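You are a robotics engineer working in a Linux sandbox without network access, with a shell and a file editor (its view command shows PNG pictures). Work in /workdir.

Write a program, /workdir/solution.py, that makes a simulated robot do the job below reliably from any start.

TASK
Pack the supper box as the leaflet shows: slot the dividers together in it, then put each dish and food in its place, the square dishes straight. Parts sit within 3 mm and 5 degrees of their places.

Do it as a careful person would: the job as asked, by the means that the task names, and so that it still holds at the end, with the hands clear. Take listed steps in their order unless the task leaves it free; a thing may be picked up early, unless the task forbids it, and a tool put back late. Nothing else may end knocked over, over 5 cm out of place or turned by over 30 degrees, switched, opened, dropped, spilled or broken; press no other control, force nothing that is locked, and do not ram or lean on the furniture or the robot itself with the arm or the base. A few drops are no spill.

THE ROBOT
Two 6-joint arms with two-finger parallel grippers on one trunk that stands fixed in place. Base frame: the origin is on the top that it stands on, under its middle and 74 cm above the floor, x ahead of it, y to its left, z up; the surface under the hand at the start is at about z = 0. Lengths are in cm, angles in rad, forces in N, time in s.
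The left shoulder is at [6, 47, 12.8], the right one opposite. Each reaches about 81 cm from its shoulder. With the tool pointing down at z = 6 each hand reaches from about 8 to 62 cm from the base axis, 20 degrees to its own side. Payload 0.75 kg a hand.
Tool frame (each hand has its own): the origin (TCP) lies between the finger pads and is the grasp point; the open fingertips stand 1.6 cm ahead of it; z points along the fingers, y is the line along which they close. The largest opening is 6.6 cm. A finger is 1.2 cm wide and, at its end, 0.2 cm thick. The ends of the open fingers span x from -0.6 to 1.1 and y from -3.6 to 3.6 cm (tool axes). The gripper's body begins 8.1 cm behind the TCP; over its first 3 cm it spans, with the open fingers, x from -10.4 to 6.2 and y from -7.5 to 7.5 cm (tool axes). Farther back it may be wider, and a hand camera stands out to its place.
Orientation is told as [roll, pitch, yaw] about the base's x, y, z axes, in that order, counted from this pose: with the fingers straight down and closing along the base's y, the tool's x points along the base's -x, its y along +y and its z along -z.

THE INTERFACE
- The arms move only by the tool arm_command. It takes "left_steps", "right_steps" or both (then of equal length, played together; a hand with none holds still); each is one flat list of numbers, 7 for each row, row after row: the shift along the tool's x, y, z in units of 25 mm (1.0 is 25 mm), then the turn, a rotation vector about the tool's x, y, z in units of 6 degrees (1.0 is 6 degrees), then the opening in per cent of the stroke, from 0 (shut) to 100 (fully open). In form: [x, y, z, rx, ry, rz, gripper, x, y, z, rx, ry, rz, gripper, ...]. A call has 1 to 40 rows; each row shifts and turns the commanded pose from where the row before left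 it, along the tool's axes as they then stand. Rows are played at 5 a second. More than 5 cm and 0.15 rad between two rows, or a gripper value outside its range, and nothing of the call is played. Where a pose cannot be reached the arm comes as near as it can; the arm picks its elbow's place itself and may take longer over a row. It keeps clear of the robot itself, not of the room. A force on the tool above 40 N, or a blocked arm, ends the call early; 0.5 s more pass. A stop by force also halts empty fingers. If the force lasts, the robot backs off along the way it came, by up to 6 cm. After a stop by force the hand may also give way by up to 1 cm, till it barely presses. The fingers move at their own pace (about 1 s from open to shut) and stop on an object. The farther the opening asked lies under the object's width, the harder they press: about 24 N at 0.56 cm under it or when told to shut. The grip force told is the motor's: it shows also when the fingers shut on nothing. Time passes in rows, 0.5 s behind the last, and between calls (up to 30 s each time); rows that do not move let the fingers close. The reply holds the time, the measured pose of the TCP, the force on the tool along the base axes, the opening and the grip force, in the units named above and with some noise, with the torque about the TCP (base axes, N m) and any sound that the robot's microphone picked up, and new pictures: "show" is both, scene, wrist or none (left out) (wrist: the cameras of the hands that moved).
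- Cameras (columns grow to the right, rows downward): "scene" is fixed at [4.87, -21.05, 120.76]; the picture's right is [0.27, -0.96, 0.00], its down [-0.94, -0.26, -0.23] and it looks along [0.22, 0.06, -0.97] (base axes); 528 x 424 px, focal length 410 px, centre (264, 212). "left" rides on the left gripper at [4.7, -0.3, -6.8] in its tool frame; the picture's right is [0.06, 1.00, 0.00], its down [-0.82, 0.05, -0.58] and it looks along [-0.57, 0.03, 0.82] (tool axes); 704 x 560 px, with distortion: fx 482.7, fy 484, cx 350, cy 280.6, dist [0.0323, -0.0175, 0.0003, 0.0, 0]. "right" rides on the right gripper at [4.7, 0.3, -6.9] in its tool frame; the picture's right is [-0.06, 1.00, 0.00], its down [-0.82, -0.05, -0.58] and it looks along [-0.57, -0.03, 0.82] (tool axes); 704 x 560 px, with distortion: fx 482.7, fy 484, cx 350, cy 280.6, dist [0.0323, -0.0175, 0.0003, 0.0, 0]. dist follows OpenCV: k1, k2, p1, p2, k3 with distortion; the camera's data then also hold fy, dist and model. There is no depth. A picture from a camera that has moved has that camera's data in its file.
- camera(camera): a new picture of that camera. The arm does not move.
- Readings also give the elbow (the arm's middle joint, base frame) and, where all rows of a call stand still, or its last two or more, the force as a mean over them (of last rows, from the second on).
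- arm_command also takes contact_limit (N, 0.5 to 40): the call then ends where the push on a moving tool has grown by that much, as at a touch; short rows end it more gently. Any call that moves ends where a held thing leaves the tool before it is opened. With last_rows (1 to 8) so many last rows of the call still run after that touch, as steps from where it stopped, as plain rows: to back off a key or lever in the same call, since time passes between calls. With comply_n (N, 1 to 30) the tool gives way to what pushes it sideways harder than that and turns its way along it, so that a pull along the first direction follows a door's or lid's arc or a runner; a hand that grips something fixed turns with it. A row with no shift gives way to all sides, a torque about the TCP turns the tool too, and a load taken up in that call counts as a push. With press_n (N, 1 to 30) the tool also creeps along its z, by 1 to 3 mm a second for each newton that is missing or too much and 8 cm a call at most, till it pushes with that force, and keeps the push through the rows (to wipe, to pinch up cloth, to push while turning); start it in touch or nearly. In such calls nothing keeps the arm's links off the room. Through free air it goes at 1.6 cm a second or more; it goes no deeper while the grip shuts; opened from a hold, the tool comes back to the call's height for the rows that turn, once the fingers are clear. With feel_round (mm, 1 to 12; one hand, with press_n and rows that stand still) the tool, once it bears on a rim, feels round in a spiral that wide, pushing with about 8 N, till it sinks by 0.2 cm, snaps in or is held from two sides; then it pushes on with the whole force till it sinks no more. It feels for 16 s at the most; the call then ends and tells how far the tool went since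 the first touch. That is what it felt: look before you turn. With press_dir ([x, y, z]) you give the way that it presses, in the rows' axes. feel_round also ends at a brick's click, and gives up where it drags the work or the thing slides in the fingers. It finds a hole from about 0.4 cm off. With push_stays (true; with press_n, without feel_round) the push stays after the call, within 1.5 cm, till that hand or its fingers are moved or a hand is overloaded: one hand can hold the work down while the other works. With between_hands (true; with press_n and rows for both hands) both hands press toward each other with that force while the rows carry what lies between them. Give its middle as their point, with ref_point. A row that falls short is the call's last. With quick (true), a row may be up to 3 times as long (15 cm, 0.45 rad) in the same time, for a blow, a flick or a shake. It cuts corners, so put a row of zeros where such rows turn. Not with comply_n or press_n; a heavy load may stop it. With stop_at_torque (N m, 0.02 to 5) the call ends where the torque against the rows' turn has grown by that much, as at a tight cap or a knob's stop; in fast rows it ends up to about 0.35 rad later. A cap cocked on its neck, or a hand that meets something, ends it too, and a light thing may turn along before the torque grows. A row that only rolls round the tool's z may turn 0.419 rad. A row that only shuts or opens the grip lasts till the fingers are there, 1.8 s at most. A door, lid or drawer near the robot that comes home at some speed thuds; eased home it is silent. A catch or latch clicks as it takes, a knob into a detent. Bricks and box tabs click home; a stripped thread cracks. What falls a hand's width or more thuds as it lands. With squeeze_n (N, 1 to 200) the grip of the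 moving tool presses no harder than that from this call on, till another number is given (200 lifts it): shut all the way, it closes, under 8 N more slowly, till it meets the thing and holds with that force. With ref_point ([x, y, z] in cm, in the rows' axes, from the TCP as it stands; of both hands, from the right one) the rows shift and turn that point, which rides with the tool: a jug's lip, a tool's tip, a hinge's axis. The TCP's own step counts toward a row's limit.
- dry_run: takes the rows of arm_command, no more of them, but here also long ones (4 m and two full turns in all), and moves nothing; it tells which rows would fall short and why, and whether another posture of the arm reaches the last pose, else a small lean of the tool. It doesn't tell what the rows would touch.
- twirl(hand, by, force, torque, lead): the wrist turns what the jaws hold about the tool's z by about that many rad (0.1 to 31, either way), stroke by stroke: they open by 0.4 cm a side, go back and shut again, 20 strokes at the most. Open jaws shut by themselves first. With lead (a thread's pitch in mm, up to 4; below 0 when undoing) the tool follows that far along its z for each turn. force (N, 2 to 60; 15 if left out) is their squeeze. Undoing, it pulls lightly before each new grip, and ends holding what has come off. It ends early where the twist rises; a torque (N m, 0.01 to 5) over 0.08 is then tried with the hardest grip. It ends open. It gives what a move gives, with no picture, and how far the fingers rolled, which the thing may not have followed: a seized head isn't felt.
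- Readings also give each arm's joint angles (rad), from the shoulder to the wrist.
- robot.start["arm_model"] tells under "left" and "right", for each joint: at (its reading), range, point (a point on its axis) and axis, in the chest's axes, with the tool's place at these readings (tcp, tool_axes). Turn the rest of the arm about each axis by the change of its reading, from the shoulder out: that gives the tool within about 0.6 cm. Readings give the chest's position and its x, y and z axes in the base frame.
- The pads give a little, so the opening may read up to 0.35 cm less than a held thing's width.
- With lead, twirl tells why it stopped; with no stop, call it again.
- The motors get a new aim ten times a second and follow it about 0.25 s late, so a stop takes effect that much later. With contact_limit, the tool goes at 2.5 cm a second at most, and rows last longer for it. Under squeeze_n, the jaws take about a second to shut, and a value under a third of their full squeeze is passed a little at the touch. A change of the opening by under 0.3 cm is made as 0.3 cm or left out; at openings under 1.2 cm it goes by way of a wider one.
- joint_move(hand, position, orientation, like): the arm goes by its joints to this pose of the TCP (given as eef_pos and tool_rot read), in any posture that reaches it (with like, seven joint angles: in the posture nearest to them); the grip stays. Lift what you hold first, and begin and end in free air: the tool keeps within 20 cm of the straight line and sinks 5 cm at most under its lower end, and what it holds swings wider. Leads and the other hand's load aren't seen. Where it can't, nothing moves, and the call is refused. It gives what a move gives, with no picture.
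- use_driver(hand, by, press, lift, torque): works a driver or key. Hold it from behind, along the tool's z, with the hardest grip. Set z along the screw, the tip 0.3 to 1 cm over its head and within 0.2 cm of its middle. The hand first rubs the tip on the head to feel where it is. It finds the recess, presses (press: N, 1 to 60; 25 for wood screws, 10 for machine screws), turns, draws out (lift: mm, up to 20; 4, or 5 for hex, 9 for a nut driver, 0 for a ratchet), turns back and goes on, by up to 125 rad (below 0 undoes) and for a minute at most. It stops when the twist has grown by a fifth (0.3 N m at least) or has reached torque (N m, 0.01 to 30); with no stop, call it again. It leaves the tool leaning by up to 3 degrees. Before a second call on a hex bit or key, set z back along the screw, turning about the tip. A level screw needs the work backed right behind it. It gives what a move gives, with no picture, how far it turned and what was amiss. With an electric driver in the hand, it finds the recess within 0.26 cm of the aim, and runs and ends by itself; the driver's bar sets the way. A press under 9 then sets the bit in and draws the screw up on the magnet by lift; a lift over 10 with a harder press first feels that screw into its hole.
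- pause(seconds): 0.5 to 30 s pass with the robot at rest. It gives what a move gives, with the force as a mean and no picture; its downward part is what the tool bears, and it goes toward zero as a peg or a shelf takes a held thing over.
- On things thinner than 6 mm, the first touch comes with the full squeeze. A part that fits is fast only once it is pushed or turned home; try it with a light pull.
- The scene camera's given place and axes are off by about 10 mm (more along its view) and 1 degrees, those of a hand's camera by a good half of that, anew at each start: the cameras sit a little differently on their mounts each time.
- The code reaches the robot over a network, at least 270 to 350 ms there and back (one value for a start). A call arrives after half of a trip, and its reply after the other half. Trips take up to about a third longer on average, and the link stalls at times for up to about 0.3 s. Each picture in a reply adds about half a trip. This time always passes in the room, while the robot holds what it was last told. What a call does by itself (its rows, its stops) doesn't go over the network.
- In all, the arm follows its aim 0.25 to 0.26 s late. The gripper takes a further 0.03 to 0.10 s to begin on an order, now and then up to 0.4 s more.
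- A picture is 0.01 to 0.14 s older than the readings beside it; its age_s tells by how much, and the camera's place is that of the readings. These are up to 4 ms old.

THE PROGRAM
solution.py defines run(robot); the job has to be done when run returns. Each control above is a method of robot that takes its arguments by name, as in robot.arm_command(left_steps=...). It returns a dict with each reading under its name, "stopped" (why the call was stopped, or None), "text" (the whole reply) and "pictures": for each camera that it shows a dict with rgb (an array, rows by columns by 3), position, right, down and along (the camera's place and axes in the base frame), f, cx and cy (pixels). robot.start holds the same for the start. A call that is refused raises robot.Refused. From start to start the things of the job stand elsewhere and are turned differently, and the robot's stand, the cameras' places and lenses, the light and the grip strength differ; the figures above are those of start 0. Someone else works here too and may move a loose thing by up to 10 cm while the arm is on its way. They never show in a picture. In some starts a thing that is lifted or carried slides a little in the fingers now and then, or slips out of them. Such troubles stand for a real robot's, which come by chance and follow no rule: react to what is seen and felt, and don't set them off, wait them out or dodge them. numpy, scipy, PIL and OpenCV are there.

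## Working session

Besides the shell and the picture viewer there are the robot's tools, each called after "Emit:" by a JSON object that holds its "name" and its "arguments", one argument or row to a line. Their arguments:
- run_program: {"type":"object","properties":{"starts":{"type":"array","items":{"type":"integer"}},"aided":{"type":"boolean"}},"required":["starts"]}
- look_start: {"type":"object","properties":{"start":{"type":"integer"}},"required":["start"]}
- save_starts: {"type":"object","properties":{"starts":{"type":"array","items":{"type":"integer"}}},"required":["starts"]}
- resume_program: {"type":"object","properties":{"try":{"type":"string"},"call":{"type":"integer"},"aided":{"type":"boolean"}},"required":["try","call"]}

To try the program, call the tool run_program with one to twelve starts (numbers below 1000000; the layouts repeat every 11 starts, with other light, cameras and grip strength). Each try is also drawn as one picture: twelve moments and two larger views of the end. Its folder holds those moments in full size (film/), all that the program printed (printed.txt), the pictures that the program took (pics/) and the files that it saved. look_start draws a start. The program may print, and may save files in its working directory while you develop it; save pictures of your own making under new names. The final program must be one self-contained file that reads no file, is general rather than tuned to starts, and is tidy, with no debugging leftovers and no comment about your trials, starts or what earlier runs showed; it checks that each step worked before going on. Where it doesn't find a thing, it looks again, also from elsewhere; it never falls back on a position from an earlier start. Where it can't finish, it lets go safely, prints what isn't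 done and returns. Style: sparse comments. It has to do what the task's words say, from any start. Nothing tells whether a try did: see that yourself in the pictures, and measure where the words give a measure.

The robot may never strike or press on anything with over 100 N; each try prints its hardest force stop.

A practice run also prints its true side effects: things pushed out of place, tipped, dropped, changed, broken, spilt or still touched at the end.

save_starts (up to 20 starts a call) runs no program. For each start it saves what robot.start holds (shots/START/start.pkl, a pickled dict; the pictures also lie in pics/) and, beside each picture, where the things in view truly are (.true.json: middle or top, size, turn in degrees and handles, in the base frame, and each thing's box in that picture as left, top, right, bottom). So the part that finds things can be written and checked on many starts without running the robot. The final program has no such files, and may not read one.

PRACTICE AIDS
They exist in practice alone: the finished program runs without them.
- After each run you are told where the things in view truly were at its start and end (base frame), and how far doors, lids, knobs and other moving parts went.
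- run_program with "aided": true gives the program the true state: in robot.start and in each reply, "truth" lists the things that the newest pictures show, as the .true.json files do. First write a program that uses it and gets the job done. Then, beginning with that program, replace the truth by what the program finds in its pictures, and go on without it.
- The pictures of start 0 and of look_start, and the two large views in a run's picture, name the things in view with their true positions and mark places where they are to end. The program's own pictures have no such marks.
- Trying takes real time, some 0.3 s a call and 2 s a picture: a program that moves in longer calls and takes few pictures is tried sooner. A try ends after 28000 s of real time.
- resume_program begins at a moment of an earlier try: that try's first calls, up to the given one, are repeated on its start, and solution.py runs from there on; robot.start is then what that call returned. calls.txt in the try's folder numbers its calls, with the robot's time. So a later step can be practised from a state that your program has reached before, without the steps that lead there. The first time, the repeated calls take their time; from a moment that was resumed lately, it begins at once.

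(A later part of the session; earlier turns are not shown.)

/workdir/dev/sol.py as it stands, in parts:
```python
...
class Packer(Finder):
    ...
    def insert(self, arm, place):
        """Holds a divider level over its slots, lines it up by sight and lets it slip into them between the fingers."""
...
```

```bash
cd /workdir; cat src/80_packer.py src/90_run.py
```

```text
class Packer(Finder):
    """Moves the things to their places."""

    def effort(self, arm, tools, widths, thing):
        """The cost of each tool pose (inf where it is barred) and the gap around the hand there."""
        costs, blocks = strain(arm, tools), self.obstacles(thing)
        gaps = np.full(costs.shape, -1.0)
        for width in np.unique(widths):
            chosen = np.isfinite(costs) & (widths == width)
            if chosen.any():
                points, radii = hand_balls(width + 0.4, fine=True)
                points = moved(tools[chosen], points)
                near = [part for part in blocks if distance_to([part], points[:, 0]) < 20]
                joints = arm.solve(tools[chosen])
                leeway = np.minimum(self.leeway(*arm.balls(joints)), reserve(joints) - 0.3)
                free = ((points[..., 2] - radii).min(-1) > 0.05) & (leeway > 0.1)
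                gaps[chosen] = np.where(free, distance_to(near, points, radii), -1)
                costs[chosen] += np.maximum(2 - leeway, 0) ** 2
        costs += 4 * np.maximum(0.8 - gaps, 0) ** 2 + 15 * np.maximum(0.1 - gaps, 0)
        return np.where(gaps > -0.18, costs, np.inf), gaps

    def onward(self, thing):
        """The cost of getting a thing to its place for each arm and way to grip it, and that of a detour."""
        tools = self.box @ thing.drop @ thing.place @ thing.grips
        costs = np.array([self.effort(arm, tools, thing.widths[:, None], thing)[0].min(1) for arm in self.arms])
        aside = np.abs(thing.grips[:, 0, 0, 3]) > 3
        costs[:, aside] = np.inf
        best = (costs + thing.fees).min(1, keepdims=True)
        if np.isinf(best).all():
            raise Trouble(f'the place of the {thing.kind.name} is out of reach')
        # A divider passes from hand to hand only if one of them holds it off its middle.
        passed = np.minimum(best[::-1] + 5, best + 10)
        detours = np.where(aside, passed, passed[::-1] + 5) if thing.divider else best.min() + 2.5
        return dict(zip(self.arms, thing.fees + np.minimum(costs, detours))), np.max(detours)

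    def above(self, arm, tool):
        centres, radii = arm.balls(arm.solve(tool))
        return shift(z=max(TRAVEL_HEIGHT + 0.6 - (centres[:, 2] - radii).min(), 0)) @ tool

    def stuck(self, arm):
        return arm.held and self.slotted(arm.held, arm.load()).any()

    def rise(self, arm):
        """Lifts a hand, unless that would lift the box."""
        tool = self.above(arm, arm.tool())
        if tool[2, 3] > arm.tool()[2, 3] + 0.5 and not self.stuck(arm):
            arm.slide(tool, learn=0)

    def choose(self, thing):
        """The arm, grip, width and opening that promise most."""
        options = []
        for arm, onward in self.onward(thing)[0].items():
            costs = self.effort(arm, thing.pose @ thing.grips, thing.widths[:, None], thing)[0]
            costs += onward[:, None] + self.random.uniform(0, 0.3, costs.shape)
            way, spin = cheapest(costs)
            options.append((costs[way, spin], arm, thing.grips[way, spin], thing.widths[way]))
        cost, arm, grip, width = min(options, key=first)
        note('choose', thing.kind.name, [option[0] for option in options], arm.name, lean(thing.pose @ grip @ UPSIDE_DOWN) / DEG, grip[:3, 3], width)
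        if np.isinf(cost):
            raise Trouble(f'the {thing.kind.name} is out of reach')
        wider = np.linspace(0, 1.6, 17)
        gaps = self.effort(arm, np.array([thing.pose @ grip] * len(wider)), width + wider, thing)[1]
        return arm, grip, width, min(width + 0.4 + wider[gaps > np.minimum(gaps[0], wider / 2) - 0.03].max(), FULL_OPENING)

    def take(self, arm, thing, pose, grip, width, standoff, doubt=0.4):
        """From the standoff, looks at a thing once more, goes in and grips it."""
        kind, view = thing.kind, self.snap(arm)
        spread = [0.1 if thing.divider else doubt, doubt, 0.05, 0.01, 0.01, doubt / kind.radius]
        fits = [kind.fit([view], pose @ shift(y=across), spread, (30, 14, 6, 3, 3), self.obstacles(thing), 0, level(pose))
                for across in ((0, 0.4, -0.4) if thing.divider else (0,))]
        seen, share = max(fits, key=lambda fit: fit[1] * kind.colouring([view], fit[0]))
        note('take', kind, view, share, kind.colouring([view], seen), seen, offset(pose, seen))
        if share < 0.4 or kind.colouring([view], seen) < 0.3:
            raise Trouble(f'the {kind.name} was not where it had been')
        if doubt < 0.1 or not kind.period:
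            seen = shift(*(seen - pose)[:3, 3] * (doubt > 0.1)) @ pose
        arm.settle(standoff @ seen @ grip, np.eye(4), corners((1, width, 0)), 0.15)
        arm.nudge(seen @ grip, 3)
        arm.set_jaws(0, thing.squeeze)
        note('gripped', arm.opening, width, offset(seen @ grip, arm.tool()))
        if not 0.75 * width - 0.25 < arm.opening < width + 0.5:
            arm.set_jaws(min(width + 1.5, FULL_OPENING))
            raise Trouble(f'the {kind.name} was not gripped well')
        # The pads centre the thing along their closing line only.
        arm.hold = shift(*offset(arm.tool(), seen @ grip)[:3] * [1, 0, 1]) @ inverse(grip)
        arm.held, arm.width, thing.pose = thing, width, None

    def pick(self, thing):
        thing.sure, boxed = False, self.in_box(thing.pose)
        arm, grip, width, opening = self.choose(thing)
        self.park(self.other(arm))
        arm.jaws = opening
        self.travel(arm, arm.solve(self.above(arm, thing.pose @ grip)))
        pose = self.as_read(self.snap(arm), thing.pose) if boxed else thing.pose
        standoff = shift(z=moved(pose, thing.kind.points)[:, 2].max() + 1 - (pose @ grip)[2, 3])
        arm.slide(standoff @ pose @ grip)
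        self.take(arm, thing, pose, grip, width, standoff, 0.08 if boxed else 0.4)
        self.rise(arm)

    def release(self, arm, gap):
        thing = arm.held
        arm.held, thing.pose = None, arm.load()
        thing.tries += self.in_box(thing.pose) and not thing.divider
        arm.set_jaws(min(arm.width + 0.4 + np.clip(gap, 0, 1), FULL_OPENING))

    def gauge(self, arm):
        """Measures with an arm's own camera how a thing sits in its hand; returns the picture."""
        kind, view, tool = arm.held.kind, self.snap(arm), arm.tool()
        squashed = tool @ np.diag([1, min((arm.opening + 0.2) / arm.width, 1), 1, 1]) @ arm.hold
        seen, share = kind.fit([view], squashed, [0.3, 0.1, 0.2, 0.02, 0.1, 0.03], (40, 20, 10, 5, 3, 3), play=0, frame=tool)
        seen = seen @ inverse(squashed) @ arm.load()
        note('gauge', kind, view, share, seen, (inverse(arm.tool()) @ seen - arm.hold)[:3, 3], offset(arm.load(), seen)[3:] / DEG)
        if share > 0.4:
            arm.hold = inverse(tool) @ seen
        return view

    def watch(self, arm):
        """Measures with the other arm's camera how a thing sits in the hand."""
        kind, pose = arm.held.kind, arm.load()
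        views = self.inspect(moved(pose, kind.hull), 20 + 0.3 * kind.size[0], [self.other(arm)], [])
        if not views:
            return
        seen, share = kind.fit(views, pose, [0.5, 0.5, 0.4, 0.05, 0.05, 0.03], (30, 14, 6, 3, 3), play=0.1)
        note('watch', kind, views, share, seen, offset(pose, seen)[:3], offset(pose, seen)[3:] / DEG)
        if share > 0.4:
            arm.hold = inverse(arm.tool()) @ seen

    def spot_check(self, arm, roll=0.01):
        """Measures with the other arm's camera where a held divider is over the box; tells whether it was as expected."""
        thing, views, tools, share = arm.held, [], [], 0
        for view in self.flanks(self.other(arm), thing, arm.load()):
            views, tools = views + [view], tools + [arm.tool()]
            if len(views) > 1:
                tool = tools[len(tools) // 2]
                seen, share, ends = fit_divider(thing.kind, views, tool @ arm.hold, roll, self.obstacles(thing))
                if len(views) > 2 and ends > 1:
                    break
        if share < 0.5:
            raise Trouble(f'the {thing.kind.name} cannot be seen in the hand')
        slip = moved(inverse(tool @ arm.hold) @ seen, thing.ends) - thing.ends
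        note('watch', thing.kind, views, share, ends, len(views), seen, slip)
        arm.hold = inverse(tool) @ self.follow_box(views) @ seen
        return ends > 1 and (np.abs(slip) < [0.15, 0.15, 0.4]).all()

    def vantage(self, arm, tool):
        """A pose at or beside a tool pose from which the hand's camera sees the box, past the load, in both directions."""
        steps = grid(*[np.arange(-9, 10, 3)] * 2)
        tools, eye = np.array([shift(*step) @ tool for step in steps]), arm.mount[None, :3, 3]
        fingers, worth, joints = finger_mask(arm, arm.opening, 10), 16, arm.solve(tools)
        for line in BOX_LINES:
            points = moved(inverse(tools) @ self.box, line)
            hidden = (marked(fingers, project(arm.lens, moved(inverse(arm.mount), points))) | (length(points - eye) > 26)
                      | blocked([(arm.hold, arm.held.kind.size / 2 + 0.2)], eye, points))
            worth = np.minimum(worth, (~hidden).sum(1))
        good = within_limits(joints) & (self.room(arm, joints) > 0) & (np.abs(joints - arm.solve(tool)).max(1) < 0.5)
        best = np.argmax(worth * good - 0.5 * length(steps))
        note('vantage', steps[best], worth[best], worth[24])
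        return tools[best]

    def put(self, arm, place, gap):
        thing, kind = arm.held, arm.held.kind
        self.park(self.other(arm))
        over = self.above(arm, place @ inverse(arm.hold))
        self.travel(arm, arm.solve(self.vantage(arm, over) if self.in_box(place) else over))
        aim = self.as_read(self.gauge(arm), place)
        arm.slide(over, shift(z=BOX_HEIGHT + 0.7 - kind.foot(aim)) @ aim @ inverse(arm.hold))
        arm.settle(shift(z=0.4) @ aim, arm.hold, corners(kind.size * [0.7, 0.7, 0]), [0.07, 0.07, 0.2])
        arm.nudge(aim @ inverse(arm.hold), 2)
        note('put', offset(aim, arm.load()))
        self.release(arm, gap)
        thing.pose = place
        self.rise(arm)

    def insert(self, arm, place):
        """Holds a divider level over its slots, lines it up by sight and lets it slip into them between the fingers."""
        thing, hover = arm.held, place @ shift(z=SLOT_DEPTH + 0.65)
        points, slack = np.vstack([thing.ends, [0, 0, 1.8]]), np.array([[0.04, 0.04, 0.25]] * 2 + [[9, 0.12, 9]])
        self.travel(arm, arm.solve(self.above(arm, shift(z=1) @ self.box @ hover @ inverse(arm.hold))))
        arm.relax()
        self.spot_check(arm)
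        arm.settle(self.box @ hover, arm.hold, thing.ends, [0.15, 0.2, 0.2])
        arm.relax()
        for _ in range(5):
            arm.trim(self.box @ hover, arm.hold, points, 2 * slack)
            if self.spot_check(arm) & arm.trim(self.box @ hover, arm.hold, points, slack):
                break
        note('ends', 'before', moved(inverse(self.box @ place) @ arm.load(), thing.ends) - [0, 0, SLOT_DEPTH / 2])
        arm.set_jaws(1.3)
        arm.hold = inverse(arm.tool()) @ shift(z=-1) @ arm.load()
        self.work_in(arm)

    def work_in(self, arm):
        """Grips a divider anew and pushes it down if both its ends are in their slots, else takes it out again."""
        thing = arm.held
        self.spot_check(arm, 0.05)
        pose, tool = arm.load(), arm.tool()
        inside = self.slotted(thing, pose)
        note('ends', 'after', moved(inverse(self.box @ thing.place) @ pose, thing.ends) - [0, 0, SLOT_DEPTH / 2], inside)
        _, across, height = (inverse(pose) @ tool)[:3, 3]
        arm.nudge(shift(*pose[:3, :3] @ [0, -across, min(0.6 * inside.all() - height, 0)]) @ tool, 2)
        arm.set_jaws(0)
        arm.hold = inverse(arm.tool()) @ pose
        if inside.all():
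            home = arm.tool()[2, 3] - (pose - thing.place)[2, 3] - 0.3
            arm.press(home if thing.kind is LONG_DIVIDER else SLOT_TOP + 0.4, 22)
            arm.relax()
            self.release(arm, 1)
        elif inside.any():
            self.draw_out(arm)
        self.rise(arm)

    def draw_out(self, arm):
        """Pulls the lower end of a divider out of its slot while the other hand holds the box down."""
        pose, helper = arm.load(), self.other(arm)
        spots = [flat(x, 9.3 * way, 0, BOX_HEIGHT) for x in (-10, -7, -4.6, 0, 4.6, 7, 10) for way in (1, -1)]
        spots = self.box @ (spots + [flat(13.8 * way, y, np.pi / 2, BOX_HEIGHT) for y in (-5, 0, 5) for way in (1, -1)])
        levers = moved(inverse(pose), spots[:, :3, 3])[:, 1]
        _, tool = self.come_over([helper], spots, (levers / 3) ** 2, None)
        helper.settle(shift(z=0.6) @ tool, np.eye(4), np.zeros((1, 3)), 0.15)
        helper.slide(shift(z=-0.2) @ tool, learn=0)
        helper.press(tool[2, 3] - 1, 22)
        lifted = shift(z=0.6) @ arm.tool()
        away = shift(*level(pose)[:3, 0] * np.sign(pose[2, 0]) * 2.6) @ lifted
        arm.slide(lifted, away, self.above(arm, shift(z=2) @ away), pace=0.4, learn=0)
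        self.rise(helper)

    def come_over(self, arms, spots, fees, thing):
        """Brings the open fingertips of an arm over one of the spots on an edge; returns the arm and the tool pose there."""
        tools = spots[:, None] @ [pointing(yaw * DEG, tilt * DEG) for yaw in (90, -90) for tilt in range(-45, 46, 5)]
        costs = np.array([self.effort(arm, shift(z=0.5) @ tools, FULL_OPENING, thing)[0] for arm in arms])
        costs += 10 * (1 + tools[..., 2, 2]) + np.reshape(fees, (-1, 1))
        if len(arms) == 1:
            rooms = np.min([self.room(arms[0], arms[0].solve(shift(z=up) @ tools), 0) for up in (0, 5)], 0)
            costs += np.where(rooms > 0, np.maximum(3 - rooms, 0), np.inf)
        which, *best = cheapest(costs)
        arm, tool = arms[which], tools[tuple(best)]
        note('over', costs.min(), arm.name, lean(tool @ UPSIDE_DOWN) / DEG, inverse(self.box) @ tool)
        if np.isinf(costs.min()):
            raise Trouble('the place to press on is out of reach')
        self.park(self.other(arm))
        arm.jaws = FULL_OPENING
        self.travel(arm, arm.solve(shift(z=2.5) @ self.above(arm, tool)))
        return arm, self.as_read(self.snap(arm), tool)

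    def seat(self, thing):
        """Pushes a divider home with both fingertips on its edge, where it stands highest."""
        place = self.box @ thing.place
        slope = thing.pose[2, 0] * np.sign(thing.pose[:3, 0] @ place[:3, 0])
        along = np.clip(slope * thing.ends[1, 0] ** 2, -3.2, 3.2)
        proud = thing.pose[2, 3] - place[2, 3] + slope * along + abs(slope) * FULL_OPENING / 2
        note('seat', along, proud)
        thing.sure, thing.tries = False, thing.tries + 1
        arm, tool = self.come_over(self.arms, place[None] @ shift(along, 0, SLOT_DEPTH / 2), 0, thing)
        arm.settle(shift(z=proud + 0.7) @ tool, np.eye(4), corners((0, FULL_OPENING, 0)), 0.15)
        arm.slide(shift(z=proud - 0.2) @ tool, learn=0)
        arm.press(tool[2, 3] - 0.8, min(18 + 4 * thing.tries, 30))
        thing.pose = shift(z=np.clip(arm.tool()[2, 3] - tool[2, 3], 0, SLOT_DEPTH - 0.5)) @ self.box @ thing.place
        self.rise(arm)

    def relay(self, arm):
        """A free place on the table from which a thing gets on best, and the gap there; None if there is none."""
        thing = arm.held
        spots = self.random.uniform([8, -45, -np.pi], [58, 45, np.pi], (1500, 3))
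        poses = np.array([flat(*spot, thing.kind.size[2] / 2) for spot in spots])
        blocks = self.obstacles(thing) + self.furniture + POLE + STANDS
        poses = poses[distance_to(blocks, poses[:, None, :3, 3]) > thing.kind.radius + 2.5]
        poses = poses[np.isfinite(strain(arm, poses @ inverse(arm.hold)))][:150]
        costs, gaps = self.effort(arm, poses @ inverse(arm.hold), arm.width, thing)
        costs += np.min([(strain(other, poses[:, None, None] @ thing.grips).min(2) + onward).min(1)
                         for other, onward in self.onward(thing)[0].items()], 0)
        note('relay', len(poses), costs.min(initial=np.inf))
        return (poses[costs.argmin()], gaps[costs.argmin()]) if np.isfinite(costs).any() else None

    def meeting(self, giver):
        """The giver's joints, and a grip and width for the other hand, for a handover in the air."""
        thing, taker = giver.held, self.other(giver)
        mine, radii = hand_balls(giver.opening + 1)
        theirs = moved(giver.hold @ thing.grips, np.array([hand_balls(width + 2)[0] for width in thing.widths])[:, None])
        apart = np.min([(length(theirs - centre) - radii - radius).min(-1) for centre, radius in zip(mine, radii)], 0)
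        fees = self.onward(thing)[0][taker][:, None] + np.maximum(3 - apart, 0) + np.where(apart > 1, 0, np.inf)
        ways, spins = np.unravel_index(np.argsort(fees, None)[:40], fees.shape)
        poses = np.array([shift(*self.random.uniform([18, -20, 14], [45, 20, 32])) @ turn(Z, self.random.uniform(0, 2 * np.pi))
                          @ motion(np.r_[0, 0, 0, self.random.normal(0, self.random.choice([0.1, 1]), 3)]) for _ in range(3000)])
        joints = giver.solve(poses @ inverse(giver.hold))
        poses, joints = poses[within_limits(joints)], joints[within_limits(joints)]
        tools = poses[:, None] @ thing.grips[ways, spins]
        reaches = taker.solve(np.array([tools, tools @ shift(z=-8)]))
        costs = np.where(within_limits(reaches).all(0), stiffness(reaches).sum(0), np.inf)
        costs += fees[ways, spins] + (2 * stiffness(joints) + 1 - poses[:, 2, 2])[:, None]
        for k, j in zip(*np.unravel_index(np.argsort(costs, None)[:300], costs.shape)):
            if (np.isfinite(costs[k, j]) and self.room(taker, reaches[1, k, j], mate=joints[k]) > 1
                    and self.room(giver, joints[k], mate=reaches[1, k, j]) > 1):
                note('meeting', costs[k, j], apart[ways[j], spins[j]], poses[k][:3, 3], lean(poses[k]) / DEG)
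                return joints[k], thing.grips[ways[j], spins[j]], thing.widths[ways[j]]
        raise Trouble(f'the {thing.kind.name} cannot be handed over')

    def hand_over(self, giver):
        thing, taker = giver.held, self.other(giver)
        joints, grip, width = self.meeting(giver)
        self.park(taker)
        self.travel(giver, joints)
        self.watch(giver)
        pose, taker.jaws = giver.load(), min(width + 2.2, FULL_OPENING)
        tool = pose @ grip
        self.travel(taker, taker.solve(tool @ shift(z=-8)))
        standoff = shift(*-(1 - moved(inverse(grip), thing.kind.points)[:, 2].min().clip(-3, 0)) * tool[:3, 2])
        taker.slide(standoff @ tool)
        self.take(taker, thing, pose, grip, width, standoff)
        self.release(giver, 1)
        thing.pose = None
        giver.slide(giver.tool() @ shift(z=-7), learn=0)

    def deliver(self, arm):
        """Takes what an arm holds to its place, or passes it on."""
        thing = arm.held
        places = self.box @ thing.place @ thing.spins
        costs, gaps = self.effort(arm, thing.drop @ places @ inverse(arm.hold), arm.width, thing)
        best = costs.argmin()
        note('deliver', thing.kind.name, arm.name, costs[best], gaps[best])
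        if costs[best] < self.onward(thing)[1] + 1 and not (thing.divider and abs(inverse(arm.hold)[0, 3]) > 3):
            return self.insert(arm, thing.place @ thing.spins[best]) if thing.divider else self.put(arm, places[best], gaps[best])
        spot = None if thing.divider else self.relay(arm)
        return self.put(arm, *spot) if spot else self.hand_over(arm)

    def recover(self):
        """Notes a lost load and lifts the hands."""
        for arm in self.arms:
            if arm.held:
                arm.set_jaws(0, arm.held.squeeze)
                if arm.opening < 0.3 * arm.width:
                    thing, pose = arm.held, level(arm.load())
                    arm.held, thing.pose = None, thing.kind.resting(pose, 0)
            try:
                self.rise(arm)
            except Trouble as trouble:
                print(f'Lifting the hand: {trouble}.')

    def pack(self, thing):
        """Works on a thing until it is seen in its place; tells whether it needed a touch."""
        tries, thing.sure, thing.done = thing.tries, thing.sure and not thing.done, False
        twin = self.things[2]
        for _ in range(30):
            note('step', self, thing)
            try:
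                holders = [arm for arm in self.arms if arm.held]
                if holders:
                    (self.work_in if self.stuck(holders[0]) else self.deliver)(holders[0])
                elif not thing.sure:
                    self.locate(thing)
                elif self.in_place(thing):
                    thing.done = True
                    return thing.tries > tries
                elif self.slotted(thing, thing.pose).all():
                    self.seat(thing)
                elif thing is self.things[1] and twin.pose is not None and lean(thing.pose) > lean(twin.pose) + 0.3:
                    thing.pose, twin.pose, thing.sure = twin.pose, thing.pose, False
                else:
                    self.pick(thing)
            except Trouble as trouble:
                print(f'Packing the {thing.kind.name}: {trouble}.')
                self.recover()
        raise Trouble(f'the {thing.kind.name} is not in its place')

    def pack_all(self):
        """Packs everything, then goes over it again until nothing needs a touch."""
        for thing in self.things:
            self.pack(thing)
        for _ in range(3):
            for thing in self.things:
                thing.tries += 1
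            if not any([self.pack(thing) for thing in self.things if not thing.divider]):
                break

    def let_go(self, arm):
        """Sets down what an arm still holds and folds it away."""
        self.rise(arm)
        if arm.held:
            spot = None if self.stuck(arm) else self.relay(arm)
            if spot:
                self.put(arm, *spot)
            else:
                arm.press(0, 8)
                arm.relax()
                self.release(arm, 1)
                self.rise(arm)
        self.park(arm)


def run(robot):
    packer = Packer(robot)
    try:
        packer.take_stock()
        packer.pack_all()
        print('The supper box is packed.')
    except Trouble as trouble:
        print(f'Giving up: {trouble}. Not in place:', ', '.join(thing.kind.name for thing in packer.things if not thing.done))
    for arm in packer.arms:
        try:
            packer.let_go(arm)
        except Trouble as trouble:
            print(f'The {arm.name} arm is not folded away: {trouble}.')
```

```bash
cd /workdir; cat dev/harness.py dev/off.py dev/build.sh dev/ed.py; nproc; free -g; df -h /workdir | tail -1
```

```text
"""dev wrapper: logging, overlays, checkpoints"""
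import sys,os,pickle,time,traceback,glob
sys.path.insert(0,'/workdir/dev')
import sol; from sol import *
from rec import Rec,Replay,load,unpack,End
import show
from mont import mont
np.set_printoptions(precision=2,suppress=True,linewidth=250)
NAMES={BOWL:"little blue bowl",WHITE_DISH:"square white dish",GREEN_DISH:"square green dish",RADISH:"simmered radish round",SALMON:"grilled salmon piece",OMELETTE:"rolled omelette slice",RICE:"moulded rice cake",POT:"lidded soy pot",SWEET:"pink bean sweet",LONG_DIVIDER:'long divider',SHORT_DIVIDER:'short divider'}
ARM=('errors','aim','sag','band','way','jaws','hold','width','gain')
def state(p):
    return dict(arms=[{**{k:getattr(a,k) for k in ARM},'held':a.held and p.things.index(a.held)} for a in p.arms],things=[{k:v for k,v in vars(t).items() if k in('pose','sure','tries','done')} for t in p.things],
                rest={k:v for k,v in vars(p).items() if k not in('arms','things')})
def restore(p,S):
    for a,d in zip(p.arms,S['arms']):
        for k in ARM: setattr(a,k,d.get(k,np.zeros(6)))
        a.set_errors(d['errors']); a.held=None if d['held'] is None else p.things[d['held']]
    for t,d in zip(p.things,S['things']): vars(t).update(d if isinstance(d,dict) else dict(pose=d[0],sure=d[1]))
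    vars(p).update(S['rest'])
def overlay(v,kind,pose):
    im=show.base(v); p=inverse(v.camera)@pose
    try:
        P,_,_=kind.outline(p,90); show.dots(im,project(v.lens,moved(p,P)),(255,255,0))
    except Exception: pass
    return im
class Log:
    def __init__(s,robot,base=0,pics=True):
        s.r=robot; s.f=open('log.txt','w'); s.base=base; s.p=None; s.t0=time.time(); s.k=0; s.pics=pics; os.makedirs('ov',exist_ok=True); os.makedirs('ck',exist_ok=True)
    def fmt(s,a):
        if isinstance(a,(View,Packer)): return ''
        if isinstance(a,Thing): return a.kind.name
        if isinstance(a,Kind): return a.name
        if isinstance(a,(float,np.floating)): return '%.2f'%a
        if isinstance(a,(list,tuple)): return ' '.join(s.fmt(b) for b in a)
        if isinstance(a,np.ndarray) and a.shape==(4,4): return '<%.2f %.2f %.2f y%.1f t%.1f>'%(*a[:3,3],heading(a)/DEG,lean(a)/DEG)
        if isinstance(a,np.ndarray): return ' '.join(str(a).split())
        return str(a)
    def truth(s,kind,pose):
        s.d=None; T=[t for t in s.r.last.get('truth') or [] if t['name']==NAMES.get(kind)]; B=s.r.truth.get('lacquer supper box')
        if not T or not B or s.p.box is None: return ''
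        tb=flat(*B['centre'][:2],B['yaw']*DEG); tb=tb@turn(Z,np.pi*(tb[:2,0]@s.p.box[:2,0]<0)); M=s.p.box@inverse(tb)
        t=min(T,key=lambda t:length(moved(M,np.array([t['centre']]))[0]-pose[:3,3])); tp=M@flat(*t['centre'][:2],t['yaw']*DEG,t['centre'][2]); per=kind.period/DEG
        s.d=level(pose)[:3,:3].T@(tp-pose)[:3,3]
        return ' TRUE d%s y%.1f t%d'%(s.fmt(level(pose)[:3,:3].T@(tp-pose)[:3,3]),((heading(tp)-heading(pose))/DEG+per/2)%per-per/2 if per else 0,t['tilt'])
    def __call__(s,tag,*a):
        n=s.base+s.r.n; line=s.fmt(a)
        kind=next((x for x in a if isinstance(x,Kind)),None); pose=next((x for x in a if isinstance(x,np.ndarray) and x.shape==(4,4)),None)
        views=[v for x in a for v in (x if isinstance(x,list) else [x]) if isinstance(v,View)]
        if kind and pose is not None:
            line+=s.truth(kind,pose)
            if views and s.pics: mont([show.text(overlay(v,kind,pose),'%d %s'%(n,tag)) for v in views],'ov/%03d_%s.jpg'%(n,tag),len(views))
        if tag=='step': pickle.dump(state(a[0]),open('ck/%d.pkl'%n,'wb'))
        s.f.write('%d t%.0f r%.0f %s %s\n'%(n,s.r.last['time_s'],time.time()-s.t0,tag,' '.join(line.split()))); s.f.flush()
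        if s.r.n>s.calls and tag=='step': raise Abort()
class Abort(BaseException): pass
def go(robot,resume=None,body=None,record=True,troubles=6,cheat=False,calls=1600):
    robot=Rec(robot) if record else robot; log=Log(robot,resume[1] if resume else 0); sol.note=log; log.calls=calls
    left=[troubles]
    def pr(*a):
        log('PRINT',*a); print(*a); left[0]-=1
        if left[0]<0: raise Abort()
    sol.print=pr
    init=Packer.__init__
    def hooked(p,r):
        log.p=p
        if resume:
            now=r.start; r.start=pickle.load(open('/workdir/runs/%s/start.pkl'%resume[0],'rb')); init(p,r)
            restore(p,pickle.load(open('/workdir/runs/%s/ck/%d.pkl'%resume,'rb')))
            for a in p.arms: a.read(now)
        else: init(p,r)
        pickle.dump(r.start,open('start.pkl','wb'))
    Packer.__init__=hooked
    if cheat:
        watch=Packer.watch
        def cheated(p,arm,*a):
            out=watch(p,arm,*a); pose=arm.tool()@arm.hold; log.truth(arm.held.kind,pose)
            if log.d is not None and abs(log.d[0])>.25: log('CHEAT',log.d); arm.hold=arm.hold@shift(log.d[0])
            return out
        Packer.watch=cheated
    if resume: Packer.take_stock=lambda p:None
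    try: body(Packer(robot)) if body else sol.run(robot)
    except Abort: log('ABORT')
    except Exception: log('CRASH',traceback.format_exc()); print(traceback.format_exc()[-600:])
    finally: Packer.__init__=init
def auto(robot,cands):
    for name,n in cands:
        r=load('/workdir/runs/%s/rec.pkl'%name); base=int(open('/workdir/runs/%s/log.txt'%name).readline().split()[0]) if 'calibrated' not in open('/workdir/runs/%s/log.txt'%name).read() else 0
        if n-base<len(r) and all(np.abs(np.subtract(r[n-base][2][h+'_eef_pos'],robot.start[h+'_eef_pos'])).max()<.5 for h in('left','right')): return name,n
    raise SystemExit('no match')
def stocked(batch):
    """replaces take_stock by what an earlier batch found on the same start"""
    def take_stock(p):
        mine=p.arms[0].robot.start['pictures']['scene']['rgb'].astype(float)
        d=min(glob.glob('/workdir/runs/%s_*'%batch),key=lambda d:np.abs(pickle.load(open(d+'/start.pkl','rb'))['pictures']['scene']['rgb']-mine).mean())
        S=pickle.load(open(d+'/ck/%d.pkl'%min(int(os.path.basename(f)[:-4]) for f in glob.glob(d+'/ck/*.pkl')),'rb'))
        for a,s in zip(p.arms,S['arms']): a.set_errors(s['errors']); a.gain=s['gain']
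        for t,s in zip(p.things,S['things']): vars(t).update(s)
        vars(p).update(S['rest']); sol.note('calibrated',p.box)
    Packer.take_stock=take_stock
def dropper(robot,which,call,part,after=None):
    """dev only: lets the thing fall in the call-th long move after it was gripped"""
    follow=Arm.follow; count=[0]
    def hooked(arm,path,pace=3.5,learn=0.0):
        p=sol.note.p
        if count[0]>=0 and arm.held is p.things[which] and length((arm.tool(path[-1])-arm.tool())[:3,3])>4:
            count[0]+=1
            if count[0]>call:
                count[0]=-1; P=np.vstack([arm.joints,*path]); s=np.r_[0,np.cumsum(length(np.diff(P,axis=0)))]; t=part*s[-1]
                follow(arm,[*P[1:][s[1:]<t],np.array([np.interp(t,s,c) for c in P.T])],pace); sol.note('DROP',arm.load())
                jaws=arm.jaws; arm.set_jaws(min(arm.width+2,6.6)); arm.jaws=jaws; raise Trouble('dropped')
        follow(arm,path,pace,learn)
    Arm.follow=hooked
"""offline: rebuild a Packer at a checkpoint of a run"""
import sys,os,pickle,glob,time
os.environ['OMP_NUM_THREADS']='1'
sys.path.insert(0,'/workdir/dev')
import harness,sol,show
from sol import *
from rec import load,unpack
from mont import mont
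class Run:
    def __init__(s,name):
        s.dir=glob.glob('/workdir/runs/%s*'%name)[0]; s.L=load(s.dir+'/rec.pkl')
        n=int(open(s.dir+'/log.txt').readline().split()[0]); s.base=n if 'calibrated' not in open(s.dir+'/log.txt').read() else 0
        s.cks=sorted(int(os.path.basename(f)[:-4]) for f in glob.glob(s.dir+'/ck/*.pkl'))
    def reply(s,n): return unpack(s.L[n-s.base][2])
    def packer(s,n):
        class R: start=pickle.load(open(s.dir+'/start.pkl','rb'))
        p=Packer(R); harness.restore(p,pickle.load(open(s.dir+'/ck/%d.pkl'%max([k for k in s.cks if k<=n] or s.cks[:1]),'rb')))
        for a in p.arms: a.read(s.L[n-s.base][2])
        return p
    def view(s,p,n):
        r=s.reply(n); name=list(r['pictures'])[0]; arm=p.arms[name=='right']
        for a in p.arms: a.read(r)
        v=View(arm,r['pictures'][name]['rgb']); v.mate=p.other(arm).joints; v.hide(p.other(arm)); v.n=n; v.truth=r.get('truth'); return v
    def shots(s,n,count): return [k for k in range(s.base+1,n+1) if s.L[k-s.base][2]['pictures']][-count:]
def stock_views(R):
    n=int([l for l in open(R.dir+'/log.txt') if ' calibrated ' in l][-1].split()[0]); p=R.packer(R.cks[0])
    V=[R.view(p,k) for k in R.shots(n,99)]
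    T={}
    for r in R.L[:n+1]:
        for t in r[2].get('truth') or []: T[t['name']]=t
    return p,V,T
class _A: size=(704,560)
class V(View):
    camera=None
    def __init__(s,d): s.rgb,h,s.camera,s.lens,g=d; s.hidden=h.copy(); s.arm=_A(); s.arm.gain=g
KIND={k.name:k for k in harness.NAMES}
np.set_printoptions(precision=2,suppress=True,linewidth=200)
#!/bin/sh
cd /workdir; cat src/*.py > dev/sol.py
cat >> dev/sol.py <<'F'


def note(*a):
    pass
F
def sub(f,a,b):
    import glob
    f=glob.glob('/workdir/src/%s*'%f)[0]; s=open(f).read(); assert s.count(a)==1,(f,a,s.count(a)); open(f,'w').write(s.replace(a,b))

def cut(f,a,b,new):
    import glob
    s=open(glob.glob('/workdir/src/%s*'%f)[0]).read(); i=s.index(a); j=s.index(b,i) if b else len(s); sub(f,s[i:j],new)
2
               total        used        free      shared  buff/cache   available
Mem:               3           0           2           0           0           3
Swap:              0           0           0
/dev/vda        252G   17G   65G  21% /
```

```bash
cd /workdir; cp solution.py w/solution_drop.py; sh dev/build.sh; cat > solution.py <<'E'
import sys; sys.path.insert(0,'/workdir/dev'); import harness
def run(robot): harness.go(robot,troubles=14)
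E
cp -r src w/src_050
```

```text
(no output)
```

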